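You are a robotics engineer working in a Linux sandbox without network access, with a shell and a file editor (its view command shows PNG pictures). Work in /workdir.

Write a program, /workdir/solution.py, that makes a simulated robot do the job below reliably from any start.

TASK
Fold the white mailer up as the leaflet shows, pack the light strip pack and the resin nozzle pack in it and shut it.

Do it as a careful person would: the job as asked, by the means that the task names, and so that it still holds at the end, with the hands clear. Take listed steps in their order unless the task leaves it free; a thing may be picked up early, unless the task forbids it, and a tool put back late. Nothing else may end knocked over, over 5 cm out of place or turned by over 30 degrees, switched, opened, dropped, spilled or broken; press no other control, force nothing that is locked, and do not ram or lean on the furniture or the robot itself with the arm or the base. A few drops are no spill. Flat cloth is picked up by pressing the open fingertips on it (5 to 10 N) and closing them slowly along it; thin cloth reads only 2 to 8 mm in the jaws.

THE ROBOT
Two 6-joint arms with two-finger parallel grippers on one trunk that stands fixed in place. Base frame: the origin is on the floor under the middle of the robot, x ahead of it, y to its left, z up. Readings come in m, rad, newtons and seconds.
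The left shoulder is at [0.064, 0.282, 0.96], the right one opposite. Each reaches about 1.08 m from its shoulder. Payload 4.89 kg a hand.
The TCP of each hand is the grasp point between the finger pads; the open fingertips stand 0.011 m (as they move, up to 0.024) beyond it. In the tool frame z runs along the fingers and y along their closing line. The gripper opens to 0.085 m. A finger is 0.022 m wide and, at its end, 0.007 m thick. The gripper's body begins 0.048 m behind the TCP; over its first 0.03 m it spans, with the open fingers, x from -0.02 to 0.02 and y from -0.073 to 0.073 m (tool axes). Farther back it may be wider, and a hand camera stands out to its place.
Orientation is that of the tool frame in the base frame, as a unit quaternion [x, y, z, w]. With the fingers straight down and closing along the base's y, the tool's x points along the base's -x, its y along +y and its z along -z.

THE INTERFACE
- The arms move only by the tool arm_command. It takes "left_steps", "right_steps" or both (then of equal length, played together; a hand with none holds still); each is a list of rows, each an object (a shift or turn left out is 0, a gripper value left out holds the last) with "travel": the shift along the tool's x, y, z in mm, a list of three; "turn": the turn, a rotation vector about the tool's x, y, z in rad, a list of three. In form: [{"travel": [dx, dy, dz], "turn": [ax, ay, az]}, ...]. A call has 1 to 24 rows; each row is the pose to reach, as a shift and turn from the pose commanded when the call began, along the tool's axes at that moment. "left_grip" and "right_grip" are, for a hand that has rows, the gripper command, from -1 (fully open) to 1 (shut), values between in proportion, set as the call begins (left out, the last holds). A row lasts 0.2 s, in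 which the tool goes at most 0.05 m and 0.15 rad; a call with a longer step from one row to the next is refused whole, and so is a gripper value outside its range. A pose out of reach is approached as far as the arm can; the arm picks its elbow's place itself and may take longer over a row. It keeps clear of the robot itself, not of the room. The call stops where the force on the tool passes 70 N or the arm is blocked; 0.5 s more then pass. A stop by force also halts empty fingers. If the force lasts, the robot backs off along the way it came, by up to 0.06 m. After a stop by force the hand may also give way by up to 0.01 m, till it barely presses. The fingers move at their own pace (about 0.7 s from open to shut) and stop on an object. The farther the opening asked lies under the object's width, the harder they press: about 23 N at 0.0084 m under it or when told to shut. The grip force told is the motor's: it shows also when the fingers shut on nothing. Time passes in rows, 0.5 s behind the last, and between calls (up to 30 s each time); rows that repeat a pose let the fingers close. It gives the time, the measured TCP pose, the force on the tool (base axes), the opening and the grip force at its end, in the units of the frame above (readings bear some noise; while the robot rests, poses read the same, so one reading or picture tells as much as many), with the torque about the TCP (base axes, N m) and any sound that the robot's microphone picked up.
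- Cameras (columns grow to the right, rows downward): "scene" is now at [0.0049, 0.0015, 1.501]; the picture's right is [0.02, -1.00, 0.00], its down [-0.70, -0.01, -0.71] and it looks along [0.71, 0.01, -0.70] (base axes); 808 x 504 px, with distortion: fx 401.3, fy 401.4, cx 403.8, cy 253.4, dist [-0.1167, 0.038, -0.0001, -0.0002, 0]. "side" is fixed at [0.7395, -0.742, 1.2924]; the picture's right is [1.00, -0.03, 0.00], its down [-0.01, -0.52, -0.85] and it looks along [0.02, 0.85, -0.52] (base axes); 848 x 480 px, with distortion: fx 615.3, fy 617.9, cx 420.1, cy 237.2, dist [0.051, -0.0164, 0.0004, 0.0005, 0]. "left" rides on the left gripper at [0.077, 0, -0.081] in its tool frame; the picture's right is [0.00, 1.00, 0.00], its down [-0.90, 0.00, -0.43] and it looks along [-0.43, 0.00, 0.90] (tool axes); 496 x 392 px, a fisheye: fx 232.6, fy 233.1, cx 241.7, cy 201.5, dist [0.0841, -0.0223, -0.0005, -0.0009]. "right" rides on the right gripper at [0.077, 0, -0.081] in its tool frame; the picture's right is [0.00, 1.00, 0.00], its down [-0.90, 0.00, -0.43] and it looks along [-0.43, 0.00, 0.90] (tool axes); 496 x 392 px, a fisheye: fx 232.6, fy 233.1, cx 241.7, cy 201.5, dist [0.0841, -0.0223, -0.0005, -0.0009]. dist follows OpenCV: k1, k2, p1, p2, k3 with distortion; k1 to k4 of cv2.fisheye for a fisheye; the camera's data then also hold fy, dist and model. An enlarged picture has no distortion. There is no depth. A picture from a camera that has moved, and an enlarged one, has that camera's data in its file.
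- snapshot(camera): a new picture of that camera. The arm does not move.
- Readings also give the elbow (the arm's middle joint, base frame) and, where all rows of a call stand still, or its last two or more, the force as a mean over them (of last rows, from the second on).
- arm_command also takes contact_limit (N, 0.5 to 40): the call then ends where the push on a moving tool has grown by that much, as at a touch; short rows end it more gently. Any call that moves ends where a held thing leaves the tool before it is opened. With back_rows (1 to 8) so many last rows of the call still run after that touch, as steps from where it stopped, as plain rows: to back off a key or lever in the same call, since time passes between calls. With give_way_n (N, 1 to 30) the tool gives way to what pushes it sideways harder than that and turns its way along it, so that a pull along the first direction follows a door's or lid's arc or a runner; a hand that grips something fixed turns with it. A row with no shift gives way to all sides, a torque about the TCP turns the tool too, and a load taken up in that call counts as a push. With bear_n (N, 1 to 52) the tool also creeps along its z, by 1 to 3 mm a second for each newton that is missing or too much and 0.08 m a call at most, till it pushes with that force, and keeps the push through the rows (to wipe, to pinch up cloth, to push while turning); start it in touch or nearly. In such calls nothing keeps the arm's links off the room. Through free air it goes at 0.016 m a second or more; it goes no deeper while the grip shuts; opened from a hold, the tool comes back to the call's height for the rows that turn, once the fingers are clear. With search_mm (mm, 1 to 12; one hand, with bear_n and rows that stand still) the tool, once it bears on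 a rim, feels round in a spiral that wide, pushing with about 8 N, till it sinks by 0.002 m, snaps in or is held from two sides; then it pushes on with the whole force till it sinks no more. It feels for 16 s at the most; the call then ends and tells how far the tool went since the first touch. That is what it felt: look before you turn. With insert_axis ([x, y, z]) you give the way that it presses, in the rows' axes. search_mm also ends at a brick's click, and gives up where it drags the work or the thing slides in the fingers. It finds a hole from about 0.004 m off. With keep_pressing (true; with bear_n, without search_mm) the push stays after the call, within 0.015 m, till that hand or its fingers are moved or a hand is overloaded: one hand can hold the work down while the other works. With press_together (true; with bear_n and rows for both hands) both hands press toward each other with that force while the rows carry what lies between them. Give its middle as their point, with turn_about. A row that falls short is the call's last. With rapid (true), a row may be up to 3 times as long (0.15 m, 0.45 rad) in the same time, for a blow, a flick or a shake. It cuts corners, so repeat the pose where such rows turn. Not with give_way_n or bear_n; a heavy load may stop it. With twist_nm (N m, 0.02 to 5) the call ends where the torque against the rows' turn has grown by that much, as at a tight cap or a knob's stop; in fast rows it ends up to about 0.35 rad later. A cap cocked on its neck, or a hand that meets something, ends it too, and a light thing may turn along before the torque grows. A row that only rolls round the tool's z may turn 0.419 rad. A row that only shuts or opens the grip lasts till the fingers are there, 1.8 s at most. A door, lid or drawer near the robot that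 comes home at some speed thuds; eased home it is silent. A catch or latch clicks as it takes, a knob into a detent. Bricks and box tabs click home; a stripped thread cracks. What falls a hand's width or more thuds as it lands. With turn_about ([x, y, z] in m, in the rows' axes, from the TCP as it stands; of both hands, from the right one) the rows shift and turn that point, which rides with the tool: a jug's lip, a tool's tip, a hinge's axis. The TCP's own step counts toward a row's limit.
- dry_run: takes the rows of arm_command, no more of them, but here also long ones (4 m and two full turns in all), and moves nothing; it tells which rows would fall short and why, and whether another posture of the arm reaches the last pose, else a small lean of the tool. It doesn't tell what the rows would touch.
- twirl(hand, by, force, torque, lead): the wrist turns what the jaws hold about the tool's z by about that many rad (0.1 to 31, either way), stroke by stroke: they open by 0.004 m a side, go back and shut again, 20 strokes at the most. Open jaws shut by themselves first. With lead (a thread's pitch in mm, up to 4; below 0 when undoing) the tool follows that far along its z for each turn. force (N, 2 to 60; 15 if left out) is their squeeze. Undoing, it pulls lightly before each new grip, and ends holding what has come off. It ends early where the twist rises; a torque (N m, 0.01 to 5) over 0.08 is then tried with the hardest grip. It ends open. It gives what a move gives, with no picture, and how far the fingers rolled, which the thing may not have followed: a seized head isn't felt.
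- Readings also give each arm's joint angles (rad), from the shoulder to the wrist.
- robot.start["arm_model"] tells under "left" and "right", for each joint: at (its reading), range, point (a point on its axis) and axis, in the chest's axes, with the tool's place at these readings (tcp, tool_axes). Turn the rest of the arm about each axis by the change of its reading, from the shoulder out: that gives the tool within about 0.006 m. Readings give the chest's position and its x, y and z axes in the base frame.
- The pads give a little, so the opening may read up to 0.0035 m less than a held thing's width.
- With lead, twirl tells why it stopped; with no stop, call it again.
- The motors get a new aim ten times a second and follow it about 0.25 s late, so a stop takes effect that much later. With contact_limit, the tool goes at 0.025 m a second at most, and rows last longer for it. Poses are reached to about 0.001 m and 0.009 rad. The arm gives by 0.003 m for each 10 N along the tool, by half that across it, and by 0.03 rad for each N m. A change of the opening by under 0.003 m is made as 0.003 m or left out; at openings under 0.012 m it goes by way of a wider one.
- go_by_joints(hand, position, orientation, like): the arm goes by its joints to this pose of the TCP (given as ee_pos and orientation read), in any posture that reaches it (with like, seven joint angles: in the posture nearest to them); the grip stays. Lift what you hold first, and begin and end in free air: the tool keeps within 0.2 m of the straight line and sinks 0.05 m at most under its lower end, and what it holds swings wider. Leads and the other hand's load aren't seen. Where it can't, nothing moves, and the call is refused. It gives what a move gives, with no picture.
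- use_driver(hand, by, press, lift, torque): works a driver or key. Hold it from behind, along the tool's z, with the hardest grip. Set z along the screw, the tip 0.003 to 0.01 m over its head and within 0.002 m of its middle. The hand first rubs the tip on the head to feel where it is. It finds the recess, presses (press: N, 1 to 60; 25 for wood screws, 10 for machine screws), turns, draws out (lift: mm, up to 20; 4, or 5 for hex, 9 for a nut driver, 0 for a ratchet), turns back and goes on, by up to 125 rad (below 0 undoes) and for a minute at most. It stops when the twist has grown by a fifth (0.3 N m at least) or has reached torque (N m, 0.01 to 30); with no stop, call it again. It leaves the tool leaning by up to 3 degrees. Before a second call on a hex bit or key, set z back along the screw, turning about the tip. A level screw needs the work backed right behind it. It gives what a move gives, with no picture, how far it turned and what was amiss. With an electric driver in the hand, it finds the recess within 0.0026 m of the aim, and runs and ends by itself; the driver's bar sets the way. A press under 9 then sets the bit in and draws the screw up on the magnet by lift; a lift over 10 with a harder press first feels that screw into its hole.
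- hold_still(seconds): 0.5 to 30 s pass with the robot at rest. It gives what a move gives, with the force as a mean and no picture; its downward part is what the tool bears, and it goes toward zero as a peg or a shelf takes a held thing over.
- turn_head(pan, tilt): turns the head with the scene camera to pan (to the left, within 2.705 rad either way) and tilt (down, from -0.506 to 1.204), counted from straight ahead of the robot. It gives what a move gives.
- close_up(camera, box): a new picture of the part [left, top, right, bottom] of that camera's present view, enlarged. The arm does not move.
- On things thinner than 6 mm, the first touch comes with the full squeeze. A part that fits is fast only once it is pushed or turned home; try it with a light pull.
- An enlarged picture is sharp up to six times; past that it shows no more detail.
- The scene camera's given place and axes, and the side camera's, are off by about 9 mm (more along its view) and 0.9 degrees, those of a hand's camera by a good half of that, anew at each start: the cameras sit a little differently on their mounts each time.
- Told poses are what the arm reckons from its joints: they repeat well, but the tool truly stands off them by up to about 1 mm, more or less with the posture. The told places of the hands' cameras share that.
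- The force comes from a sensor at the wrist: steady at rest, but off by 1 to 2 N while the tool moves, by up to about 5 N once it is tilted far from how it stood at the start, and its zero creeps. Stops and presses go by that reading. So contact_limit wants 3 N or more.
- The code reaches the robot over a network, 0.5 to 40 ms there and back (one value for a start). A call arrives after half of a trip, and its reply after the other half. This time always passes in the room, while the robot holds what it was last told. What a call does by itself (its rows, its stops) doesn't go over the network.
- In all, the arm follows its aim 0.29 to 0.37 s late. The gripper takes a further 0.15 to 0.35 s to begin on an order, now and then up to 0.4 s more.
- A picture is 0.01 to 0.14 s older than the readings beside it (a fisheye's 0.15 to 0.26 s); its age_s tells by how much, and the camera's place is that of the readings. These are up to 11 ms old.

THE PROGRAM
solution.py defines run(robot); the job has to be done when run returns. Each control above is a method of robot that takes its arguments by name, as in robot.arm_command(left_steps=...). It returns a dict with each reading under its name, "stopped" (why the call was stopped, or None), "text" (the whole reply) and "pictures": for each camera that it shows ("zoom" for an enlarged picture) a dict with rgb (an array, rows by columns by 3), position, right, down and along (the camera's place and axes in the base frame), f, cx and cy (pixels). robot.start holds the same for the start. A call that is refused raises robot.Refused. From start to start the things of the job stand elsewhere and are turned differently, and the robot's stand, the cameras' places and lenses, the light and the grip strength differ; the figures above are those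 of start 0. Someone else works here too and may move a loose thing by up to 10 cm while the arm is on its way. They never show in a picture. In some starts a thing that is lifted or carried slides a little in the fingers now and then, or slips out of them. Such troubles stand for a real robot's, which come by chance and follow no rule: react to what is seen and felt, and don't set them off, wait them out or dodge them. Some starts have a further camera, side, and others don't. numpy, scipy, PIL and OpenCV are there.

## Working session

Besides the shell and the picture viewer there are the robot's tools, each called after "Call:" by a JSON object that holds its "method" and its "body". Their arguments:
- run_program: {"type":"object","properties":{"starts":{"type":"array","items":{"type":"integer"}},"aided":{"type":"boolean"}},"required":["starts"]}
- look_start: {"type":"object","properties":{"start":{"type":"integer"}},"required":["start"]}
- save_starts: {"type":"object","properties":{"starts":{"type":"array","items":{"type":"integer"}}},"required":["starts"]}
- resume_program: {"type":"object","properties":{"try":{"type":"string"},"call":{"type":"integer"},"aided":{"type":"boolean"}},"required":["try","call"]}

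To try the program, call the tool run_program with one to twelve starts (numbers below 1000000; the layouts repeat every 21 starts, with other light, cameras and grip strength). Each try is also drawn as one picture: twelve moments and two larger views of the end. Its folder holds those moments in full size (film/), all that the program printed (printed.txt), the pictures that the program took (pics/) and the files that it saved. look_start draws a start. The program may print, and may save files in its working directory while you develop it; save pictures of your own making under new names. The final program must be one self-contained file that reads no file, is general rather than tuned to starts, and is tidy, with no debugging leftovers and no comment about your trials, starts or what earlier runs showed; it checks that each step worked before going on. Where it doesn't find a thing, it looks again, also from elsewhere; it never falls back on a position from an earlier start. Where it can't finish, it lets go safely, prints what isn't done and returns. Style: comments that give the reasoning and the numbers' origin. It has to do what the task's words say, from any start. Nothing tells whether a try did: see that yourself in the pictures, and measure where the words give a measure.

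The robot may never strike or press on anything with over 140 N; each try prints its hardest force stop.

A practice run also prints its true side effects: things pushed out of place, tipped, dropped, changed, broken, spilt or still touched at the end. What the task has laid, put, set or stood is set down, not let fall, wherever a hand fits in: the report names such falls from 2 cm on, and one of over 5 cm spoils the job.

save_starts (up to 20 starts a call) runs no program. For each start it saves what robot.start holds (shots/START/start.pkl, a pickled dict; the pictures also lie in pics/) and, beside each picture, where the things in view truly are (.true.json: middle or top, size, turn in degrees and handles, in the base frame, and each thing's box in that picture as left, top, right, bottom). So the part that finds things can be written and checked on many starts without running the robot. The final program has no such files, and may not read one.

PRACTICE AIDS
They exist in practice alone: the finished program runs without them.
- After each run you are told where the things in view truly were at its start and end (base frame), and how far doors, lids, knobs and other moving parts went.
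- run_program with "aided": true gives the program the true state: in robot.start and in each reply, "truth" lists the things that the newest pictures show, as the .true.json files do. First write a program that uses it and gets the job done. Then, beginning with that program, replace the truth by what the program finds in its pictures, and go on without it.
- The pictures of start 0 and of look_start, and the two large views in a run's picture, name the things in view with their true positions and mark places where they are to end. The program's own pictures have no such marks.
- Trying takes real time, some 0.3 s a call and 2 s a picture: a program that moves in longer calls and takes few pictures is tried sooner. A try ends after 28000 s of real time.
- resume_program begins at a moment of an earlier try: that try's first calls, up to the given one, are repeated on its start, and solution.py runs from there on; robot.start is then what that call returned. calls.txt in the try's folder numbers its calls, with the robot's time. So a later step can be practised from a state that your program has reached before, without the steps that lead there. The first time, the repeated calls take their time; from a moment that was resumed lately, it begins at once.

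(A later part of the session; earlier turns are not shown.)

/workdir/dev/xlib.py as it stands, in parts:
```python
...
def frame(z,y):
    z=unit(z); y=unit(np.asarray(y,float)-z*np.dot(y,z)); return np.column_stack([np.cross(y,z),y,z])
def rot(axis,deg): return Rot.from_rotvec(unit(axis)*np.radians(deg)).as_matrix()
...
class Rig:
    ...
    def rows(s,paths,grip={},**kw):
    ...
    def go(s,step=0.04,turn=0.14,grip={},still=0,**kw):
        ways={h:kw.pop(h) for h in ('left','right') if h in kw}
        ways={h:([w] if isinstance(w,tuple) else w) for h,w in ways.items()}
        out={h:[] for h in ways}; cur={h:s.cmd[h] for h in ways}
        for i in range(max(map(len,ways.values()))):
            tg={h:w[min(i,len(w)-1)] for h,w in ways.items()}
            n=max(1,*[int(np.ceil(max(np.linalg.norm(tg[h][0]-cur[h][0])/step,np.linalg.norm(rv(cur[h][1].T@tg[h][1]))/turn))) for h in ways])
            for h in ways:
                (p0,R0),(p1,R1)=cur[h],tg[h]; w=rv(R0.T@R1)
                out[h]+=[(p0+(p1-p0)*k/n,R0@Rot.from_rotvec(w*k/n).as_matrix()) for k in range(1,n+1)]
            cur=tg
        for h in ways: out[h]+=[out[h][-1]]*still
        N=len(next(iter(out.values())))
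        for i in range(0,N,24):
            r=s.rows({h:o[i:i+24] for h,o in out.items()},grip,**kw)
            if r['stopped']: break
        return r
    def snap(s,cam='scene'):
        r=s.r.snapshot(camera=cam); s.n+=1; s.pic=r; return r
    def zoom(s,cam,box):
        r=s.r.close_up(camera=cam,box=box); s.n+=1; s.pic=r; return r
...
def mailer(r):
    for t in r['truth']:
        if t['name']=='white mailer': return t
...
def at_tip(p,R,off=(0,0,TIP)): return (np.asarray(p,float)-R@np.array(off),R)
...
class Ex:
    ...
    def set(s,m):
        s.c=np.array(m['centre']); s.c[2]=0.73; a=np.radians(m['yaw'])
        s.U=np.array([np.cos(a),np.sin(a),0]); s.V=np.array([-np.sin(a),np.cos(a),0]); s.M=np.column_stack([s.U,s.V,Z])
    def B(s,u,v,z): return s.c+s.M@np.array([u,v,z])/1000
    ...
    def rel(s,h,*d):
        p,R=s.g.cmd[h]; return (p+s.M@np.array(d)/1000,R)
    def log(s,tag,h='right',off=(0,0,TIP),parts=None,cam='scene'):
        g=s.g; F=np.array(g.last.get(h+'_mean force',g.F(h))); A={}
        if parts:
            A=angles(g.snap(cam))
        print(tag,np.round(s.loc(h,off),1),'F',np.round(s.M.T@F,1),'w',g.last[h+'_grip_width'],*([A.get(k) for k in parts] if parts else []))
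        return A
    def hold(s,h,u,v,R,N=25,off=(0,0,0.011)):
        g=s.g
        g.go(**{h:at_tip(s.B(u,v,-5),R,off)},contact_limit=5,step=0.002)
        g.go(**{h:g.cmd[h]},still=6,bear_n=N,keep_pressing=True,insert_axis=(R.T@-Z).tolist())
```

Call:
{"method": "run_program", "body": {"starts": [18], "aided": true}}

```text
start 18: the program ran to its end; ended at 102 s after 57 calls; force stops 0; side effects: mailer is still touched; mailer back is still touched; mailer lid is still touched; picture: runs/011_start18/film.png
truly, at the start (base frame, m): white mailer middle [0.736, -0.046, 0.731], turned -88.0 degrees; light strip pack middle [0.85, -0.219, 0.738], turned 156.0 degrees; white mailer inside top [0.74, -0.046, 0.733], turned -88.0 degrees; resin nozzle pack middle [0.882, -0.322, 0.738], turned 66.0 degrees; white mailer left front ear middle [0.649, 0.059, 0.731], turned to -0.0 degrees (shut 90.0, open 0.0); white mailer left wall top middle [0.73, 0.105, 0.731], turned to 0.0 degrees (shut 90.0, open 0.0); white mailer left inner wall middle [0.728, 0.137, 0.731], turned to 0.0 degrees (shut 90.0, open 0.0); white mailer left outer wall middle [0.731, 0.072, 0.731], turned to -0.0 degrees (shut 90.0, open 0.0); white mailer front wall middle [0.652, -0.049, 0.731], turned to 0.0 degrees (shut 90.0, open 0.0); white mailer right inner wall middle [0.743, -0.229, 0.731], turned to 0.0 degrees (shut 90.0, open 0.0); white mailer right wall top middle [0.742, -0.197, 0.731], turned to 0.0 degrees (shut 90.0, open 0.0); white mailer left back ear middle [0.813, 0.066, 0.731], turned to 0.0 degrees (shut 90.0, open 0.0); white mailer right front ear middle [0.658, -0.158, 0.731], turned to -0.0 degrees (shut 90.0, open 0.0); white mailer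 right outer wall middle [0.74, -0.164, 0.731], turned to -0.0 degrees (shut 90.0, open 0.0); white mailer back wall middle [0.819, -0.043, 0.731], turned to -0.0 degrees (shut 90.0, open 0.0); white mailer right back ear middle [0.822, -0.151, 0.731], turned to 0.0 degrees (shut 90.0, open 0.0)
truly, at the end (base frame, m): white mailer middle [0.669, -0.054, 0.732], turned -83.0 degrees; light strip pack middle [0.85, -0.219, 0.738], turned 156.0 degrees; white mailer inside top [0.673, -0.054, 0.733], turned -83.0 degrees; resin nozzle pack middle [0.882, -0.322, 0.738], turned 66.0 degrees; white mailer left back ear middle [0.738, 0.063, 0.732], turned to 0.4 degrees (shut 90.0, open 0.0); white mailer front wall middle [0.603, -0.062, 0.758], turned to 63.0 degrees (shut 90.0, open 0.0); white mailer back wall middle [0.752, -0.044, 0.731], turned to -0.0 degrees (shut 90.0, open 0.0); white mailer left outer wall middle [0.655, 0.063, 0.732], turned to 0.8 degrees (shut 90.0, open 0.0); white mailer right front ear middle [0.616, -0.17, 0.757], turned to 0.0 degrees (shut 90.0, open 0.0); white mailer left lid wing middle [0.822, 0.063, 0.732], turned to 0.3 degrees (shut 90.0, open 0.0); white mailer left wall top middle [0.651, 0.095, 0.732], turned to -0.0 degrees (shut 90.0, open 0.0); white mailer lid middle [0.834, -0.034, 0.732], turned to 0.0 degrees (shut 90.0, open 0.0); white mailer left inner wall middle [0.647, 0.127, 0.733], turned to -0.0 degrees (shut 90.0, open 0.0); white mailer left front ear middle [0.59, 0.045, 0.757], turned to 0.0 degrees (shut 90.0, open 0.0); white mailer right outer wall middle [0.684, -0.172, 0.732], turned to -0.0 degrees (shut 90.0, open 0.0); white mailer right wall top middle [0.688, -0.204, 0.732], turned to -0.0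 degrees (shut 90.0, open 0.0)
truly, parts that move: white mailer left front ear turns from 90 (shut) to 0 (open) degrees: -0 at the start, -0 to -0 on the way, 0 at the end; white mailer left wall top turns from 90 (shut) to 0 (open) degrees: 0 at the start, 0 to 0 on the way, -0 at the end; white mailer left inner wall turns from 90 (shut) to 0 (open) degrees: 0 at the start, 0 to 0 on the way, -0 at the end; white mailer left outer wall turns from 90 (shut) to 0 (open) degrees: -0 at the start, -0 to 0.9 on the way, 0.8 at the end; white mailer front wall turns from 90 (shut) to 0 (open) degrees: 0 at the start, 0 to 118.3 on the way, 63 at the end; white mailer right inner wall turns from 90 (shut) to 0 (open) degrees: 0 at the start, 0 to 0 on the way, 0 at the end; white mailer right wall top turns from 90 (shut) to 0 (open) degrees: 0 at the start, 0 to 0 on the way, -0 at the end; white mailer left back ear turns from 90 (shut) to 0 (open) degrees: 0 at the start, 0 to 0.4 on the way, 0.4 at the end
inner pad 0.06104853953485687
table [  44.7 -119.7    0.2] F [ 0.4 -0.1  1.8] w 0.0852
edge [  45.  -113.3    0.2] F [ 0.3 -0.3  1.4] w 0.0852
bear [  45.2 -112.4    0.2] F [-0.  -2.6  1.5] w 0.0852 -0.0
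lift [  45.3 -111.9    1.2] F [ 2.6 -4.6 -0.3] w 0.0852 1.0
lift [  45.  -111.6    4.9] F [ 0.7 -3.5 -1.3] w 0.0852 3.9
lift [  45.2 -108.4   13.2] F [ 0.  -0.3 -0.4] w 0.0852 0.5
off [  44.8 -122.9   52.5] F [ 0.1 -0.  -0.7] w 0.0852 0.5
inner pad 0.06104853953485687
table [  44.3 -118.9   -0.1] F [ 0.5 -0.2  2.3] w 0.0852
edge [  45.1 -115.3    0.3] F [ 0.4 -0.5  2.1] w 0.0852
bear [  44.5 -111.5    0.3] F [-0.2 -3.1  1.6] w 0.0852 0.5
lift [  45.2 -110.3    1.1] F [ 1.9 -6.8 -0.5] w 0.0852 1.4
lift [  45.4 -109.8    3.9] F [ 2.4 -7.6 -1.3] w 0.0852 4.1
lift [  45.1 -108.9   11.4] F [ 2.4 -6.3 -2.6] w 0.0852 11.1
off [  44.7 -121.7   52.6] F [ 0.3  0.4 -0.9] w 0.0852 0.0
dragged [-61.3  -7.7   7.4] F [-0.6  3.4  6.8] w 0.0864
{'name': 'white mailer', 'centre': [0.668, -0.054, 0.732], 'size': [0.176, 0.108, 0.003], 'yaw': -83.0, 'tilt': 0, 'foot_top_z': [0.73, 0.733]}
under [  34.4 -102.1   -9.1] F [ 0.4 -2.8 -3.3] w 0.0 2.2
up 10 [  34.9 -100.8    8.8] F [-0.1 -2.2 -3.5] w 0.0 13.0
  back 0 [  34.7 -101.4    0.5] F [ 1.  -2.6 -2.6] w 0.0 10.7
up 30 [ 34.9 -95.2  25.4] F [ 1.1 -2.8 -6.7] w 0.0 26.6
  back 0 [  34.1 -101.1    1.4] F [-0.2  0.1 -2.3] w 0.0 12.0
up 60 [ 35.2 -78.3  44.3] F [ 0.2 -3.8 -5.2] w 0.0 57.1
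  back 0 [  34.5 -101.3    1.1] F [-0.1 -0.6 -1.7] w 0.0 28.2
up 90 [ 35.4 -54.9  53. ] F [-0.4 -3.6 -3.8] w 0.0 88.5
  back 25 [ 34.6 -97.   22.4] F [ 0.1 -0.4 -2.4] w 0.0 46.0
up 120 [ 35.3 -28.8  48.5] F [-0.2 -4.2 -0.6] w 0.0 118.3
  back 55 [ 35.2 -81.1  42.5] F [ 0.6  0.  -1.4] w 0.0 63.0
10s [ 35.2 -81.1  42.5] F [ 0.6  0.  -1.4] w 0.0 63.0
```

```bash
cd /workdir && cat > dev/e7.py <<'EOF'
def run(robot):
    r=robot.snapshot(camera='scene')
    e=Ex(robot,mailer(r)); g=e.g; U,V,B=e.U,e.V,e.B
    Rl=g.cmd['left'][1]; o=(0,0,0.011)
    g.go(left=[e.rel('left',0,0,15),at_tip(B(-60,110,14),Rl,o)])
    e.hold('left',-60,110,Rl,25)
    Rr=frame(-Z,-U); off=(-0.011,0,0.024); u=40
    def P(th,r=48): 
        t=np.radians(th); return at_tip(B(u,-54-r*np.cos(t)-1.4*np.sin(t),1.4+r*np.sin(t)-1.4*np.cos(t)),rot(U,max(0,(120-th)*0.4))@Rr,off)
    last=55
    def cyc(top,wait=0):
        nonlocal last
        g.go(right=[P(t) for t in np.linspace(last,top,8)],still=4,step=0.01); e.log('up %d'%top,off=off,parts=['front wall'])
        if wait: robot.hold_still(seconds=wait); g.last=robot.hold_still(seconds=0.5); e.log('  waited',off=off)
        last=50
        g.go(right=[P(t) for t in np.linspace(top,last,8)],still=4,step=0.015); e.log('  back',off=off,parts=['front wall'])
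    cyc(120); cyc(120); cyc(120,20); cyc(150); cyc(165); cyc(175); cyc(175,15)
    robot.hold_still(seconds=30); e.log('30s',off=off,parts=['front wall'])
    g.zoom('scene',[300,190,520,340])
EOF
cat dev/xlib.py dev/e7.py > solution.py
```

```text
(no output)
```

Call:
{"method": "resume_program", "body": {"try": "011_start18", "call": 57, "aided": true}}

```text
start 18: the program ran to its end; ended at 229 s after 39 calls; force stops 0; side effects: mailer is still touched; mailer lid is still touched; picture: runs/012_start18/film.png
truly, at the start (base frame, m): white mailer middle [0.736, -0.046, 0.731], turned -88.0 degrees; light strip pack middle [0.85, -0.219, 0.738], turned 156.0 degrees; white mailer inside top [0.74, -0.046, 0.733], turned -88.0 degrees; resin nozzle pack middle [0.882, -0.322, 0.738], turned 66.0 degrees; white mailer left front ear middle [0.649, 0.059, 0.731], turned to -0.0 degrees (shut 90.0, open 0.0); white mailer left wall top middle [0.73, 0.105, 0.731], turned to 0.0 degrees (shut 90.0, open 0.0); white mailer left inner wall middle [0.728, 0.137, 0.731], turned to 0.0 degrees (shut 90.0, open 0.0); white mailer left outer wall middle [0.731, 0.072, 0.731], turned to -0.0 degrees (shut 90.0, open 0.0); white mailer front wall middle [0.652, -0.049, 0.731], turned to 0.0 degrees (shut 90.0, open 0.0); white mailer right inner wall middle [0.743, -0.229, 0.731], turned to 0.0 degrees (shut 90.0, open 0.0); white mailer right wall top middle [0.742, -0.197, 0.731], turned to 0.0 degrees (shut 90.0, open 0.0); white mailer left back ear middle [0.813, 0.066, 0.731], turned to 0.0 degrees (shut 90.0, open 0.0); white mailer right front ear middle [0.658, -0.158, 0.731], turned to -0.0 degrees (shut 90.0, open 0.0); white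 mailer right outer wall middle [0.74, -0.164, 0.731], turned to -0.0 degrees (shut 90.0, open 0.0); white mailer back wall middle [0.819, -0.043, 0.731], turned to -0.0 degrees (shut 90.0, open 0.0); white mailer right back ear middle [0.822, -0.151, 0.731], turned to 0.0 degrees (shut 90.0, open 0.0)
truly, at the end (base frame, m): white mailer middle [0.696, -0.051, 0.732], turned -86.0 degrees; light strip pack middle [0.85, -0.219, 0.738], turned 156.0 degrees; white mailer inside top [0.7, -0.051, 0.733], turned -86.0 degrees; resin nozzle pack middle [0.882, -0.322, 0.738], turned 66.0 degrees; white mailer left back ear middle [0.77, 0.064, 0.732], turned to 0.4 degrees (shut 90.0, open 0.0); white mailer back wall middle [0.779, -0.045, 0.731], turned to -0.0 degrees (shut 90.0, open 0.0); white mailer left outer wall middle [0.687, 0.067, 0.732], turned to 0.1 degrees (shut 90.0, open 0.0); white mailer right front ear middle [0.639, -0.161, 0.76], turned to -29.5 degrees (shut 90.0, open 0.0); white mailer front wall middle [0.643, -0.055, 0.761], turned to 91.8 degrees (shut 90.0, open 0.0); white mailer left lid wing middle [0.854, 0.06, 0.732], turned to 0.3 degrees (shut 90.0, open 0.0); white mailer lid middle [0.861, -0.039, 0.731], turned to 0.0 degrees (shut 90.0, open 0.0); white mailer left wall top middle [0.685, 0.099, 0.732], turned to -0.0 degrees (shut 90.0, open 0.0); white mailer left inner wall middle [0.682, 0.132, 0.732], turned to -0.0 degrees (shut 90.0, open 0.0); white mailer left front ear middle [0.624, 0.049, 0.76], turned to -29.5 degrees (shut 90.0, open 0.0); white mailer right outer wall middle [0.705, -0.169, 0.732], turned to -0.0 degrees (shut 90.0, open 0.0); white mailer right wall top middle [0.707, -0.201, 0.732], turned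 to -0.0 degrees (shut 90.0, open 0.0)
truly, parts that move: white mailer left front ear turns from 90 (shut) to 0 (open) degrees: -0 at the start, -55.3 to -0 on the way, -29.5 at the end; white mailer left wall top turns from 90 (shut) to 0 (open) degrees: 0 at the start, 0 to 0 on the way, -0 at the end; white mailer left inner wall turns from 90 (shut) to 0 (open) degrees: 0 at the start, 0 to 0 on the way, -0 at the end; white mailer left outer wall turns from 90 (shut) to 0 (open) degrees: -0 at the start, -0 to 0.9 on the way, 0.1 at the end; white mailer front wall turns from 90 (shut) to 0 (open) degrees: 0 at the start, 0 to 153.9 on the way, 91.8 at the end; white mailer right inner wall turns from 90 (shut) to 0 (open) degrees: 0 at the start, 0 to 0 on the way, 0 at the end; white mailer right wall top turns from 90 (shut) to 0 (open) degrees: 0 at the start, 0 to 0 on the way, -0 at the end; white mailer left back ear turns from 90 (shut) to 0 (open) degrees: 0 at the start, 0 to 0.4 on the way, 0.4 at the end
  STOP 1 stopped in row 3 (left hand): the held thing left the tool; the commanded pose is now the measured one
up 120 [ 39.5 -31.5  43.7] F [ 0.8 -2.1  0.1] w 0.0 89.4
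  back [ 40.3 -86.1  37.9] F [ 0.8 -0.1 -0.8] w 0.0 63.0
up 120 [ 39.8 -31.5  44. ] F [-0.4 -1.5  0. ] w 0.0 89.5
  back [ 39.7 -86.   37. ] F [ 0.3 -1.  -0.9] w 0.0 63.0
up 120 [ 39.6 -31.7  43.6] F [ 0.6 -1.9 -0. ] w 0.0 89.0
  waited [ 39.6 -31.7  43.6] F [ 0.2 -1.6  0. ] w 0.0
  back [ 39.6 -86.   36.8] F [-0.  -0.7 -1. ] w 0.0 63.0
up 150 [ 40.  -13.2  28.5] F [ 0.1 -3.2  5. ] w 0.0 122.8
  back [ 39.7 -86.2  37.7] F [ 0.2 -0.3 -1.4] w 0.0 67.5
up 165 [40.2 -8.  20.3] F [ 1.1 -6.7 12.3] w 0.0 139.3
  back [ 39.6 -86.   37.5] F [ 0.1 -0.8 -0.7] w 0.0 75.4
up 175 [40.1 -6.1 17.2] F [ 2.5 -9.8 24.9] w 0.0 146.7
  back [ 39.6 -86.   37.2] F [ 0.3 -0.7 -1. ] w 0.0 81.3
up 175 [40.3 -6.3 16. ] F [ 2.2 -9.4 23.5] w 0.0 147.8
  waited [40.2 -4.7 13.8] F [ 1.9 -1.7 15.6] w 0.0
  back [ 40.3 -86.3  37.2] F [ 0.4 -0.7 -1. ] w 0.0 91.9
30s [ 40.3 -86.3  37.2] F [ 0.4 -0.7 -1. ] w 0.0 91.8
```

```bash
cd /workdir && python3 - <<'EOF'
s=open('dev/xlib.py').read()
s=s.replace("""        for i in range(0,N,24):
            r=s.rows({h:o[i:i+24] for h,o in out.items()},grip,**kw)
            if r['stopped']: break
""","""        i=0
        while i<N:
            r=s.rows({h:o[i:i+24] for h,o in out.items()},grip,**kw)
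            why=r['stopped']
            if why and 'left the tool' in why:
                k=int(re.search(r'row (\\d+)',why).group(1))
                if max(np.linalg.norm(o[i+k-1][0]-s.cmd[h][0]) for h,o in out.items())>0.045: k-=1
                i+=k-1; continue
            if why: break
            i+=24
""")
open('dev/xlib.py','w').write(s)
EOF
cat > dev/e7.py <<'EOF'
def run(robot):
    r=robot.snapshot(camera='scene')
    e=Ex(robot,mailer(r)); g=e.g; U,V,B=e.U,e.V,e.B
    Rl=g.cmd['left'][1]; o=(0,0,0.011)
    g.go(left=e.rel('left',0,0,20),step=0.01); g.go(left=at_tip(B(-60,90,16),Rl,o))
    e.hold('left',-60,90,Rl,25)
    e.set(mailer(g.snap())); print(e.c)
    Rr=frame(-Z,-U); off=(-0.011,0,0.024); u=40
    def P(th,r=48): 
        t=np.radians(th); return at_tip(B(u,-54-r*np.cos(t)-1.4*np.sin(t),1.4+r*np.sin(t)-1.4*np.cos(t)),rot(U,max(0,(120-th)*0.4))@Rr,off)
    last=55; parts=['front wall','Rfront ear','Lfront ear']
    def cyc(top,wait=0):
        nonlocal last
        g.go(right=[P(t) for t in np.linspace(last,top,8)],still=4,step=0.01); e.log('up %d'%top,off=off,parts=parts)
        for w in range(wait): g.last=robot.hold_still(seconds=15); e.log('  waited',off=off,parts=parts)
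        last=50
        g.go(right=[P(t) for t in np.linspace(top,last,8)],still=4,step=0.015); e.log('  back',off=off,parts=parts)
    cyc(128); cyc(128); cyc(128,1); cyc(128,3); cyc(140);cyc(140,1); cyc(150); cyc(160)
    g.last=robot.hold_still(seconds=30); e.log('30s',off=off,parts=parts)
    # right front ear: gripper closing along V, inner finger A pushes
    e.set(mailer(g.snap())); print(e.c)
    R=frame(-Z,V); w=0.05; 
    def A(al,r=33,z=28):
        t=np.radians(al); n=np.array([np.sin(t),-np.cos(t)]); d=np.array([np.cos(t),np.sin(t)])
        q=np.array([84.8,-54])+r*d+n*(1.4+11*abs(n[0])+3.3*abs(n[1]))   # centre of finger A
        return at_tip(B(q[0],q[1],z),R,(0,w/2+0.0033,0.021))
    g.go(right=[e.rel('right',0,-20,60),A(-60,z=90),A(-60)],grip={'right':1-2*w/0.085})
    last=-60
    for top in (30,90,120,150):
        g.go(right=[A(t) for t in np.linspace(last,top,8)],still=4,step=0.01); e.log('ear %d'%top,parts=parts); last=top
    g.go(right=at_tip(B(58,-52.5,26),R),grip={'right':1},still=6); e.log('pinch',parts=parts)
    g.zoom('scene',[330,220,520,350])
    g.go(right=g.cmd['right'],grip={'right':-1},still=5); e.log('open',parts=parts)
    g.go(right=e.rel('right',0,0,60),step=0.01,still=2); e.log('away',parts=parts)
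    g.zoom('scene',[330,220,520,350])
EOF
cat dev/xlib.py dev/e7.py > solution.py
```

```text
(no output)
```

Call:
{"method": "resume_program", "body": {"try": "011_start18", "call": 57, "aided": true}}

```text
start 18: the program ran to its end; ended at 303 s after 69 calls; force stops 0; side effects: mailer is still touched; mailer lid is still touched; picture: runs/013_start18/film.png
truly, at the start (base frame, m): white mailer middle [0.736, -0.046, 0.731], turned -88.0 degrees; light strip pack middle [0.85, -0.219, 0.738], turned 156.0 degrees; white mailer inside top [0.74, -0.046, 0.733], turned -88.0 degrees; resin nozzle pack middle [0.882, -0.322, 0.738], turned 66.0 degrees; white mailer left front ear middle [0.649, 0.059, 0.731], turned to -0.0 degrees (shut 90.0, open 0.0); white mailer left wall top middle [0.73, 0.105, 0.731], turned to 0.0 degrees (shut 90.0, open 0.0); white mailer left inner wall middle [0.728, 0.137, 0.731], turned to 0.0 degrees (shut 90.0, open 0.0); white mailer left outer wall middle [0.731, 0.072, 0.731], turned to -0.0 degrees (shut 90.0, open 0.0); white mailer front wall middle [0.652, -0.049, 0.731], turned to 0.0 degrees (shut 90.0, open 0.0); white mailer right inner wall middle [0.743, -0.229, 0.731], turned to 0.0 degrees (shut 90.0, open 0.0); white mailer right wall top middle [0.742, -0.197, 0.731], turned to 0.0 degrees (shut 90.0, open 0.0); white mailer left back ear middle [0.813, 0.066, 0.731], turned to 0.0 degrees (shut 90.0, open 0.0); white mailer right front ear middle [0.658, -0.158, 0.731], turned to -0.0 degrees (shut 90.0, open 0.0); white mailer right outer wall middle [0.74, -0.164, 0.731], turned to -0.0 degrees (shut 90.0, open 0.0); white mailer back wall middle [0.819, -0.043, 0.731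], turned to -0.0 degrees (shut 90.0, open 0.0); white mailer right back ear middle [0.822, -0.151, 0.731], turned to 0.0 degrees (shut 90.0, open 0.0)
truly, at the end (base frame, m): white mailer middle [0.671, -0.055, 0.732], turned -82.0 degrees; light strip pack middle [0.85, -0.219, 0.738], turned 156.0 degrees; white mailer inside top [0.675, -0.054, 0.733], turned -82.0 degrees; resin nozzle pack middle [0.882, -0.322, 0.738], turned 66.0 degrees; white mailer left back ear middle [0.738, 0.064, 0.732], turned to 1.3 degrees (shut 90.0, open 0.0); white mailer back wall middle [0.754, -0.043, 0.731], turned to -0.0 degrees (shut 90.0, open 0.0); white mailer left lid wing middle [0.822, 0.065, 0.732], turned to 1.3 degrees (shut 90.0, open 0.0); white mailer right front ear middle [0.629, -0.17, 0.76], turned to -2.9 degrees (shut 90.0, open 0.0); white mailer front wall middle [0.616, -0.062, 0.761], turned to 86.9 degrees (shut 90.0, open 0.0); white mailer lid middle [0.835, -0.033, 0.731], turned to 0.0 degrees (shut 90.0, open 0.0); white mailer left outer wall middle [0.655, 0.062, 0.732], turned to 0.8 degrees (shut 90.0, open 0.0); white mailer left wall top middle [0.651, 0.095, 0.732], turned to -0.0 degrees (shut 90.0, open 0.0); white mailer right outer wall middle [0.687, -0.172, 0.732], turned to -0.0 degrees (shut 90.0, open 0.0); white mailer left inner wall middle [0.646, 0.127, 0.733], turned to -0.0 degrees (shut 90.0, open 0.0); white mailer right wall top middle [0.691, -0.204, 0.732], turned to 1.0 degrees (shut 90.0, open 0.0); white mailer left front ear middle [0.593, 0.043, 0.759], turned to -22.1 degrees (shut 90.0, open 0.0)
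truly, parts that move: white mailer left front ear turns from 90 (shut) to 0 (open) degrees: -0 at the start, -47.9 to -0 on the way, -22.1 at the end; white mailer left wall top turns from 90 (shut) to 0 (open) degrees: 0 at the start, 0 to 0 on the way, -0 at the end; white mailer left inner wall turns from 90 (shut) to 0 (open) degrees: 0 at the start, 0 to 0 on the way, -0 at the end; white mailer left outer wall turns from 90 (shut) to 0 (open) degrees: -0 at the start, -0 to 0.8 on the way, 0.8 at the end; white mailer front wall turns from 90 (shut) to 0 (open) degrees: 0 at the start, 0 to 152.4 on the way, 86.9 at the end; white mailer right inner wall turns from 90 (shut) to 0 (open) degrees: 0 at the start, 0 to 1.3 on the way, 1.3 at the end; white mailer right wall top turns from 90 (shut) to 0 (open) degrees: 0 at the start, 0 to 1.2 on the way, 1 at the end; white mailer left back ear turns from 90 (shut) to 0 (open) degrees: 0 at the start, 0 to 1.3 on the way, 1.3 at the end
  STOP 1 stopped in row 3 (left hand): the held thing left the tool; the commanded pose is now the measured one
[ 0.668 -0.055  0.73 ]
up 128 [ 40.1 -26.3  40.6] F [-0.3 -3.4  1.3] w 0.0 126.2 0.0 0.0
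  back [ 39.8 -86.4  37.2] F [ 0.6 -0.2 -1.1] w 0.0 68.9 0.0 0.0
up 128 [ 39.9 -26.5  41.1] F [-0.3 -3.6  1. ] w 0.0 125.6 0.0 0.0
  back [ 40.1 -86.3  37.5] F [ 1.1 -1.  -1. ] w 0.0 71.2 0.0 0.0
up 128 [ 40.1 -26.4  40.7] F [-0.  -2.9  1.4] w 0.0 125.6 0.0 0.0
  waited [ 40.1 -26.3  40.7] F [-0.2 -2.4  1.4] w 0.0 125.5 0.0 0.0
  back [ 40.1 -85.9  37.1] F [ 0.5 -0.8 -1.3] w 0.0 74.0 0.0 0.0
up 128 [ 40.2 -26.1  40.4] F [ 0.3 -2.6  1.9] w 0.0 125.9 0.0 0.0
  waited [ 40.1 -26.1  40.4] F [ 0.4 -1.9  2.4] w 0.0 125.8 0.0 0.0
  waited [ 39.9 -26.1  40.4] F [-0.  -1.8  2.5] w 0.0 125.8 0.0 0.0
  waited [ 39.9 -26.1  40.4] F [-0.2 -1.8  2.6] w 0.0 125.7 0.0 0.0
  back [ 39.5 -86.6  37.3] F [ 0.3 -0.5 -1. ] w 0.0 74.3 0.0 0.0
up 140 [ 40.1 -18.9  34.3] F [ 0.2 -5.6  4.2] w 0.0 136.8 -4.2 -4.2
  back [ 40.1 -86.   37.5] F [ 0.3 -0.6 -1. ] w 0.0 78.0 -1.1 -1.1
up 140 [ 40.1 -19.   34.6] F [ 0.4 -3.9  3.5] w 0.0 136.4 -3.6 -3.6
  waited [ 40.1 -18.7  34.6] F [ 0.3 -3.5  3.4] w 0.0 136.5 -3.7 -3.7
  back [ 40.1 -85.8  36.9] F [ 0.9 -0.1 -0.3] w 0.0 81.1 -1.1 -1.1
up 150 [ 39.9 -14.6  29.9] F [ 1.2 -8.3  9.2] w 0.0 143.7 -19.6 -19.6
  back [ 40.2 -86.1  37.5] F [ 0.5 -0.3 -0.9] w 0.0 83.3 -5.5 -5.5
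up 160 [ 40.1 -10.5  23.7] F [  1.3 -10.2  16.3] w 0.0 152.4 -47.9 -47.9
  back [ 40.5 -85.8  37.3] F [ 0.7 -0.9 -1.2] w 0.0 86.9 -22.1 -22.1
30s [ 40.5 -85.8  37.3] F [ 0.7 -1.  -1.4] w 0.0 86.9 -22.1 -22.1
[ 0.67  -0.055  0.73 ]
ear 30 [118.6 -74.4  25.4] F [ 1.  -3.3  0.5] w 0.0504 100.1 20.7 None
ear 90 [ 97.2 -50.1  25.4] F [ 1.9 -3.3  1.7] w 0.0512 133.1 0.1 -22.1
ear 120 [ 79.2 -47.8  25.8] F [ 1.7 -1.4  2.9] w 0.0512 136.7 -5.1 -22.1
ear 150 [ 61.1 -57.7  25.7] F [ 1.1 -1.3  1.4] w 0.0504 134.7 -3.1 -22.1
pinch [ 58.3 -52.8  26.1] F [ 0.1 -1.2  1.4] w 0.0 110.9 -3.0 None
open [ 57.8 -52.8  26.4] F [-0.  -1.8  1.1] w 0.0855 137.7 -8.9 -22.1
away [ 57.9 -53.   86.1] F [ 0.3 -0.2  0.4] w 0.0852 86.9 -2.9 -22.1
```

```bash
cd /workdir
cat > dev/geo.py <<'EOF'
import numpy as np, cv2, pickle
from scipy.spatial.transform import Rotation as Rot
from scipy.spatial import ConvexHull, cKDTree
def _r(ax,a): return Rot.from_rotvec(np.asarray(ax,float)*a).as_matrix()
def mx(P): return [(-u,v) for u,v in P]
def my(P): return [(u,-v) for u,v in P]
def sym(P): return P+mx(P)[::-1]
EAR=[(84.8,57.2),(130.3,57.3),(134.2,61.3),(134.2,94.7),(109.3,109),(84.8,111.6)]
WING=[(77.1,114.5),(88.7,118),(100.6,125.8),(114.5,141.6),(126.5,160),(126.5,193.2),(77.1,210.3)]
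OUT=[(88.2,-54),(93,-55.4),(147.1,-55.4),(147.1,55.4),(93,55.4),(88.2,54)]
TOP=[(147.1,-51.5),(154.1,-51.5),(154.1,51.5),(147.1,51.5)]
INN=[(154.1,-51.5),(210.1,-48.2),(210.1,48.2),(154.1,51.5)]
PAN={'base':(None,None,None,[(-88.2,-54),(88.2,-54),(88.2,54),(-88.2,54)]),
 'front':('base',(0,-54),(-1,0),sym([(84.8,-54),(84.8,-113.2)])),
 'back':('base',(0,54),(1,0),sym([(84.8,54),(84.8,113.2)])),
 'lid':('back',(0,113.2),(1,0),sym([(77.1,113.2),(77.1,217.5)])),
 'tuck':('lid',(0,217.5),(1,0),sym([(72.2,217.5),(72.2,250),(66.3,264.4),(52,270.3)]))}
for s,n in ((1,'R'),(-1,'L')):
    f=(lambda P:P) if s>0 else mx
    PAN[n+'fe']=('front',(s*84.8,0),(0,-s),f(my(EAR))); PAN[n+'be']=('back',(s*84.8,0),(0,-s),f(EAR))
    PAN[n+'wing']=('lid',(s*77.1,0),(0,-s),f(WING)); PAN[n+'out']=('base',(s*88.2,0),(0,-s),f(OUT))
    PAN[n+'top']=(n+'out',(s*147.1,0),(0,-s),f(TOP)); PAN[n+'in']=(n+'top',(s*154.1,0),(0,-s),f(INN))
def frames(A):
    T={'base':(np.eye(3),np.array([0,0,1.4]))}
    for n,(par,p,ax,_) in PAN.items():
        if par is None: continue
        R,t=T[par]; Q=_r((*ax,0),np.radians(A.get(n,0))); p=np.array([*p,0.])
        T[n]=(R@Q,t+R@(p-Q@p))
    return T
def poly_sdf(P,Q):
    P=np.asarray(P,float); a=P; b=np.roll(P,-1,0); e=b-a
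    w=Q[:,None,:]-a; t=np.clip((w*e).sum(-1)/(e*e).sum(-1),0,1)
    d=np.linalg.norm(w-t[...,None]*e,axis=-1).min(1)
    cr=e[:,0]*w[...,1]-e[:,1]*w[...,0]
    return np.where((cr>=0).all(1)|(cr<=0).all(1),-d,d)
def panel_dist(n,T,X):
    R,t=T[n]; L=(X-t)@R; a=poly_sdf(PAN[n][3],L[:,:2]); b=np.abs(L[:,2])-1.4
    return np.hypot(np.maximum(a,0),np.maximum(b,0))+np.minimum(np.maximum(a,b),0)
def boxv(x,y,z): return np.array([(a,b,c) for a in x for b in y for c in z],float)
def prism(yz,hx): return np.array([(s*hx,y,z) for y,z in yz for s in (-1,1)],float)
def bar(a,b,r,hx): return prism([(p[0]+r*np.cos(t),p[1]+r*np.sin(t)) for p in (a,b) for t in np.arange(8)*np.pi/4],hx)
def tipz(w): return -77.5+np.sqrt(57.5**2-(w/2-5.6)**2)+44.3
def grip_parts(w):
    G={}; tz=tipz(w); h=w/2
    ang=np.arcsin((37-0)/57.5)-np.arcsin((h-5.6)/57.5)
    kn=np.array([30.6,-83.5])+31.8*np.array([np.cos(ang-0.13),np.sin(ang-0.13)])
    for s,n in ((1,'+'),(-1,'-')):
        m=np.array([1,s,1.])
        G['pad'+n]=boxv((-11,11),(h,h+6.5),(tz-37.5,tz))*m
        G['backing'+n]=prism([(h+6,tz-6),(h+10,tz-6),(h+12.5,tz-10),(h+12.5,tz-38),(h+6,tz-38)],7.5)*m
        G['follower'+n]=bar((h+7.6,tz-44.3),(h+25.6,tz-50.8),6,14)*m
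        G['link'+n]=bar((13.2,-77.5),(h+7.6,tz-44.3),6,17.5)*m
        G['coupler'+n]=bar(kn,(h+25.6,tz-50.8),6,15)*m
        G['driver'+n]=bar((30.6,-83.5),kn,7,6)*m
    G['palm']=prism([(-22,-48.5),(22,-48.5),(41,-78),(37,-100),(-37,-100),(-41,-78)],19.5)
    cyl=lambda r,z0,z1:np.array([(r*np.cos(t),r*np.sin(t),z) for t in np.arange(16)*np.pi/8 for z in (z0,z1)])
    G['body']=cyl(38,-98,-190)
    G['box']=boxv((-54,-31),(-14,14),(-120,-81))
    G['cam']=np.array([(x,y,z) for x,z in ((63,-92),(86,-82),(97,-105),(74,-116)) for y in (-13,13)],float)
    G['stalk']=np.array([(x,y,z) for x,z in ((36,-126),(36,-116),(72,-110),(70,-100)) for y in (-5,5)],float)
    return G
def surf(Vs,d):
    H=ConvexHull(Vs); out=[]
    for tri in H.simplices:
        a,b,c=Vs[tri]; n=int(max(np.linalg.norm(b-a),np.linalg.norm(c-a),np.linalg.norm(c-b))/d)+1
        out+=[a+(b-a)*i/n+(c-a)*j/n for i in range(n+1) for j in range(n+1-i)]
    out=np.array(out); _,i=np.unique(np.round(out/(d*0.6)),axis=0,return_index=True)
    return np.vstack([out[i],Vs])
_c={}
def grip_cloud(w):
    w=int(round(w))
    if w not in _c:
        G=grip_parts(w); P=[surf(v,2.5 if k[:3] in('pad','bac') else 4 if k!='body' else 8) for k,v in G.items()]
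        _c[w]=(np.vstack(P),np.concatenate([[k]*len(p) for k,p in zip(G,P)]))
    return _c[w]
def clear(p,R,w,A,lim=8,skip=()):
    """p: TCP in mailer frame mm. returns list of (dist,panel,part,point)"""
    C,N=grip_cloud(w); X=p+C@R.T; T=frames(A); out=[]
    for n in PAN:
        if n in skip: continue
        d=panel_dist(n,T,X); i=d.argmin()
        if d[i]<lim:
            out.append((round(d[i],1),n,str(N[i]),np.round(X[i]).astype(int).tolist()))
            m=~np.char.startswith(N,'pad')&~np.char.startswith(N,'backing')
            if not m[i]:
                j=np.where(m)[0][d[m].argmin()]
                if d[j]<lim: out.append((round(d[j],1),n,str(N[j]),np.round(X[j]).astype(int).tolist()))
    i=X[:,2].argmin()
    if X[i,2]<lim: out.append((round(X[i,2],1),'table',str(N[i]),[]))
    return [(float(a),*b) for a,*b in sorted(out)]
# ---- arms
AM=pickle.load(open('/workdir/shots/0/start.pkl','rb'))['arm_model']
JI=[0,1,3,4,5,6]
def fk(h,q):
    m=AM[h]; R=np.eye(3); t=np.array([0,0,0.96]); pts=[];axs=[]
    for k,j in enumerate(JI):
        p=np.array(m['point'][j]); a=np.array(m['axis'][j]); a=a/np.linalg.norm(a)
        pts.append(t+R@p); axs.append(R@a)
        Q=_r(a,q[k]-m['at'][j]); t=t+R@(p-Q@p); R=R@Q
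    return t+R@np.array(m['tcp']),R@np.array(m['tool_axes']).T,np.array(pts),np.array(axs)
def q0(h): return np.array(AM[h]['at'])[JI]
def ik(h,p,R,q=None):
    q=(q0(h) if q is None else q).copy()
    for it in range(200):
        P,Q,pts,axs=fk(h,q); e=np.r_[p-P,Rot.from_matrix(R@Q.T).as_rotvec()*0.3]
        if np.linalg.norm(e)<1e-4: break
        J=np.vstack([np.cross(axs,P-pts).T,axs.T*0.3]); dq=J.T@np.linalg.solve(J@J.T+1e-4*np.eye(6),e)
        q+=dq*min(1,0.2/np.abs(dq).max())
    rg=np.array(AM[h]['range'])[JI]
    return q,np.linalg.norm(e),np.minimum(q-rg[:,0],rg[:,1]-q).min()
def capsules(h,q):
    P,Q,p,a=fk(h,q); n=a[3]*np.sign(np.dot(p[4]-p[3],a[3])); z=Q[:,2]; w3=p[5]-z*0.1; f=(w3-p[4])/0.1
    return [(p[2],p[3],0.042),(p[3]-n*0.055,p[4]-n*0.06,0.042),(p[4]-f*0.058,p[4]+f*0.05,0.042),(w3-z*0.058,p[5]+z*0.04,0.042)]
def arm_cloud(h,q,w):
    P,Q,_,_=fk(h,q); C,N=grip_cloud(w); X=[P+C[::3]@Q.T/1000]; r=[np.zeros(len(X[0]))]
    for a,b,rr in capsules(h,q): X.append(np.linspace(a,b,25)); r.append(np.full(25,rr))
    return np.vstack(X),np.concatenate(r)
def hands_gap(ql,wl,qr,wr):
    A,ra=arm_cloud('left',ql,wl); B,rb=arm_cloud('right',qr,wr)
    from scipy.spatial.distance import cdist
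    return (cdist(A,B)-ra[:,None]-rb).min()*1000
def draw(A,hands,az=-30,el=30,sz=420,sc=1.0,ctr=(0,20,70)):
    az,el=np.radians([az,el]); d=np.array([np.sin(-az)*np.cos(el),np.cos(az)*np.cos(el),-np.sin(el)])
    r=np.cross(d,[0,0,1.]); r/=np.linalg.norm(r); dn=np.cross(d,r); M=np.array([r,dn,d])
    im=np.full((sz,sz,3),90,'u1'); zb=np.full((sz,sz),1e9); T=frames(A)
    def hull(Vs,col):
        H=ConvexHull(Vs); S=(Vs-ctr)@M.T*sc+[sz/2,sz/2,0]
        for tri,eq in zip(H.simplices,H.equations):
            if eq[:3]@d>-1e-3: continue
            t=S[tri]; m=np.zeros((sz,sz),'u1'); cv2.fillConvexPoly(m,np.round(t[:,:2]*16).astype('i4'),1,8,4)
            ys,xs=np.nonzero(m); n=M@eq[:3]; z=t[0,2]-(n[0]*(xs-t[0,0])+n[1]*(ys-t[0,1]))/n[2]; z=np.clip(z,t[:,2].min(),t[:,2].max())
            k=z<zb[ys,xs]; zb[ys[k],xs[k]]=z[k]; im[ys[k],xs[k]]=np.array(col)*(0.6+0.4*eq[:3]@np.array([0.3,-0.5,0.81]))
    for i,(n,v) in enumerate(PAN.items()):
        R,t=T[n]; hull(np.array([(a,b,c) for a,b in v[3] for c in (-1.4,1.4)])@R.T+t,(255,255-(i%3)*15,255-(i%4)*15))
    for (p,R,w),col in zip(hands,((90,140,255),(255,160,90))):
        for k,v in grip_parts(w).items(): hull(p+v@R.T,col)
    return im
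EOF
cat > /tmp/t.py <<'EOF'
import sys; sys.path.insert(0,'dev')
from geo import *; from xlib import frame,rot
print(tipz(0),tipz(85),tipz(42))
Zs=np.array([0,0,1.]);U=np.array([1.,0,0]);V=np.array([0,1.,0])
A=dict(front=85,back=85,Rfe=92,Rbe=92,Lfe=92,Lbe=92,Rout=90,Rtop=50,Rin=50)
R=frame(-Zs,-U)
cv2.imwrite('pics/a.png',np.hstack([draw(A,[(np.array([65,-10,75.]),R,45)]),draw(A,[(np.array([65,-10,75.]),R,45)],az=0,el=0),draw({},[(np.array([0,0,75.]),R,0)],az=0,el=0)]))
print(clear(np.array([65,-10,75.]),R,45,A))
EOF
python3 /tmp/t.py
```

```text
24.026654628765428 10.89807252023607 22.199368227444616
[(-1.3, 'Rout', 'pad-', [88, -21, 58]), (-1.2, 'Rin', 'pad+', [42, -21, 58]), (-0.9, 'Rtop', 'pad-', [88, 0, 62]), (2.8, 'Rfe', 'pad-', [88, -21, 53])]
```

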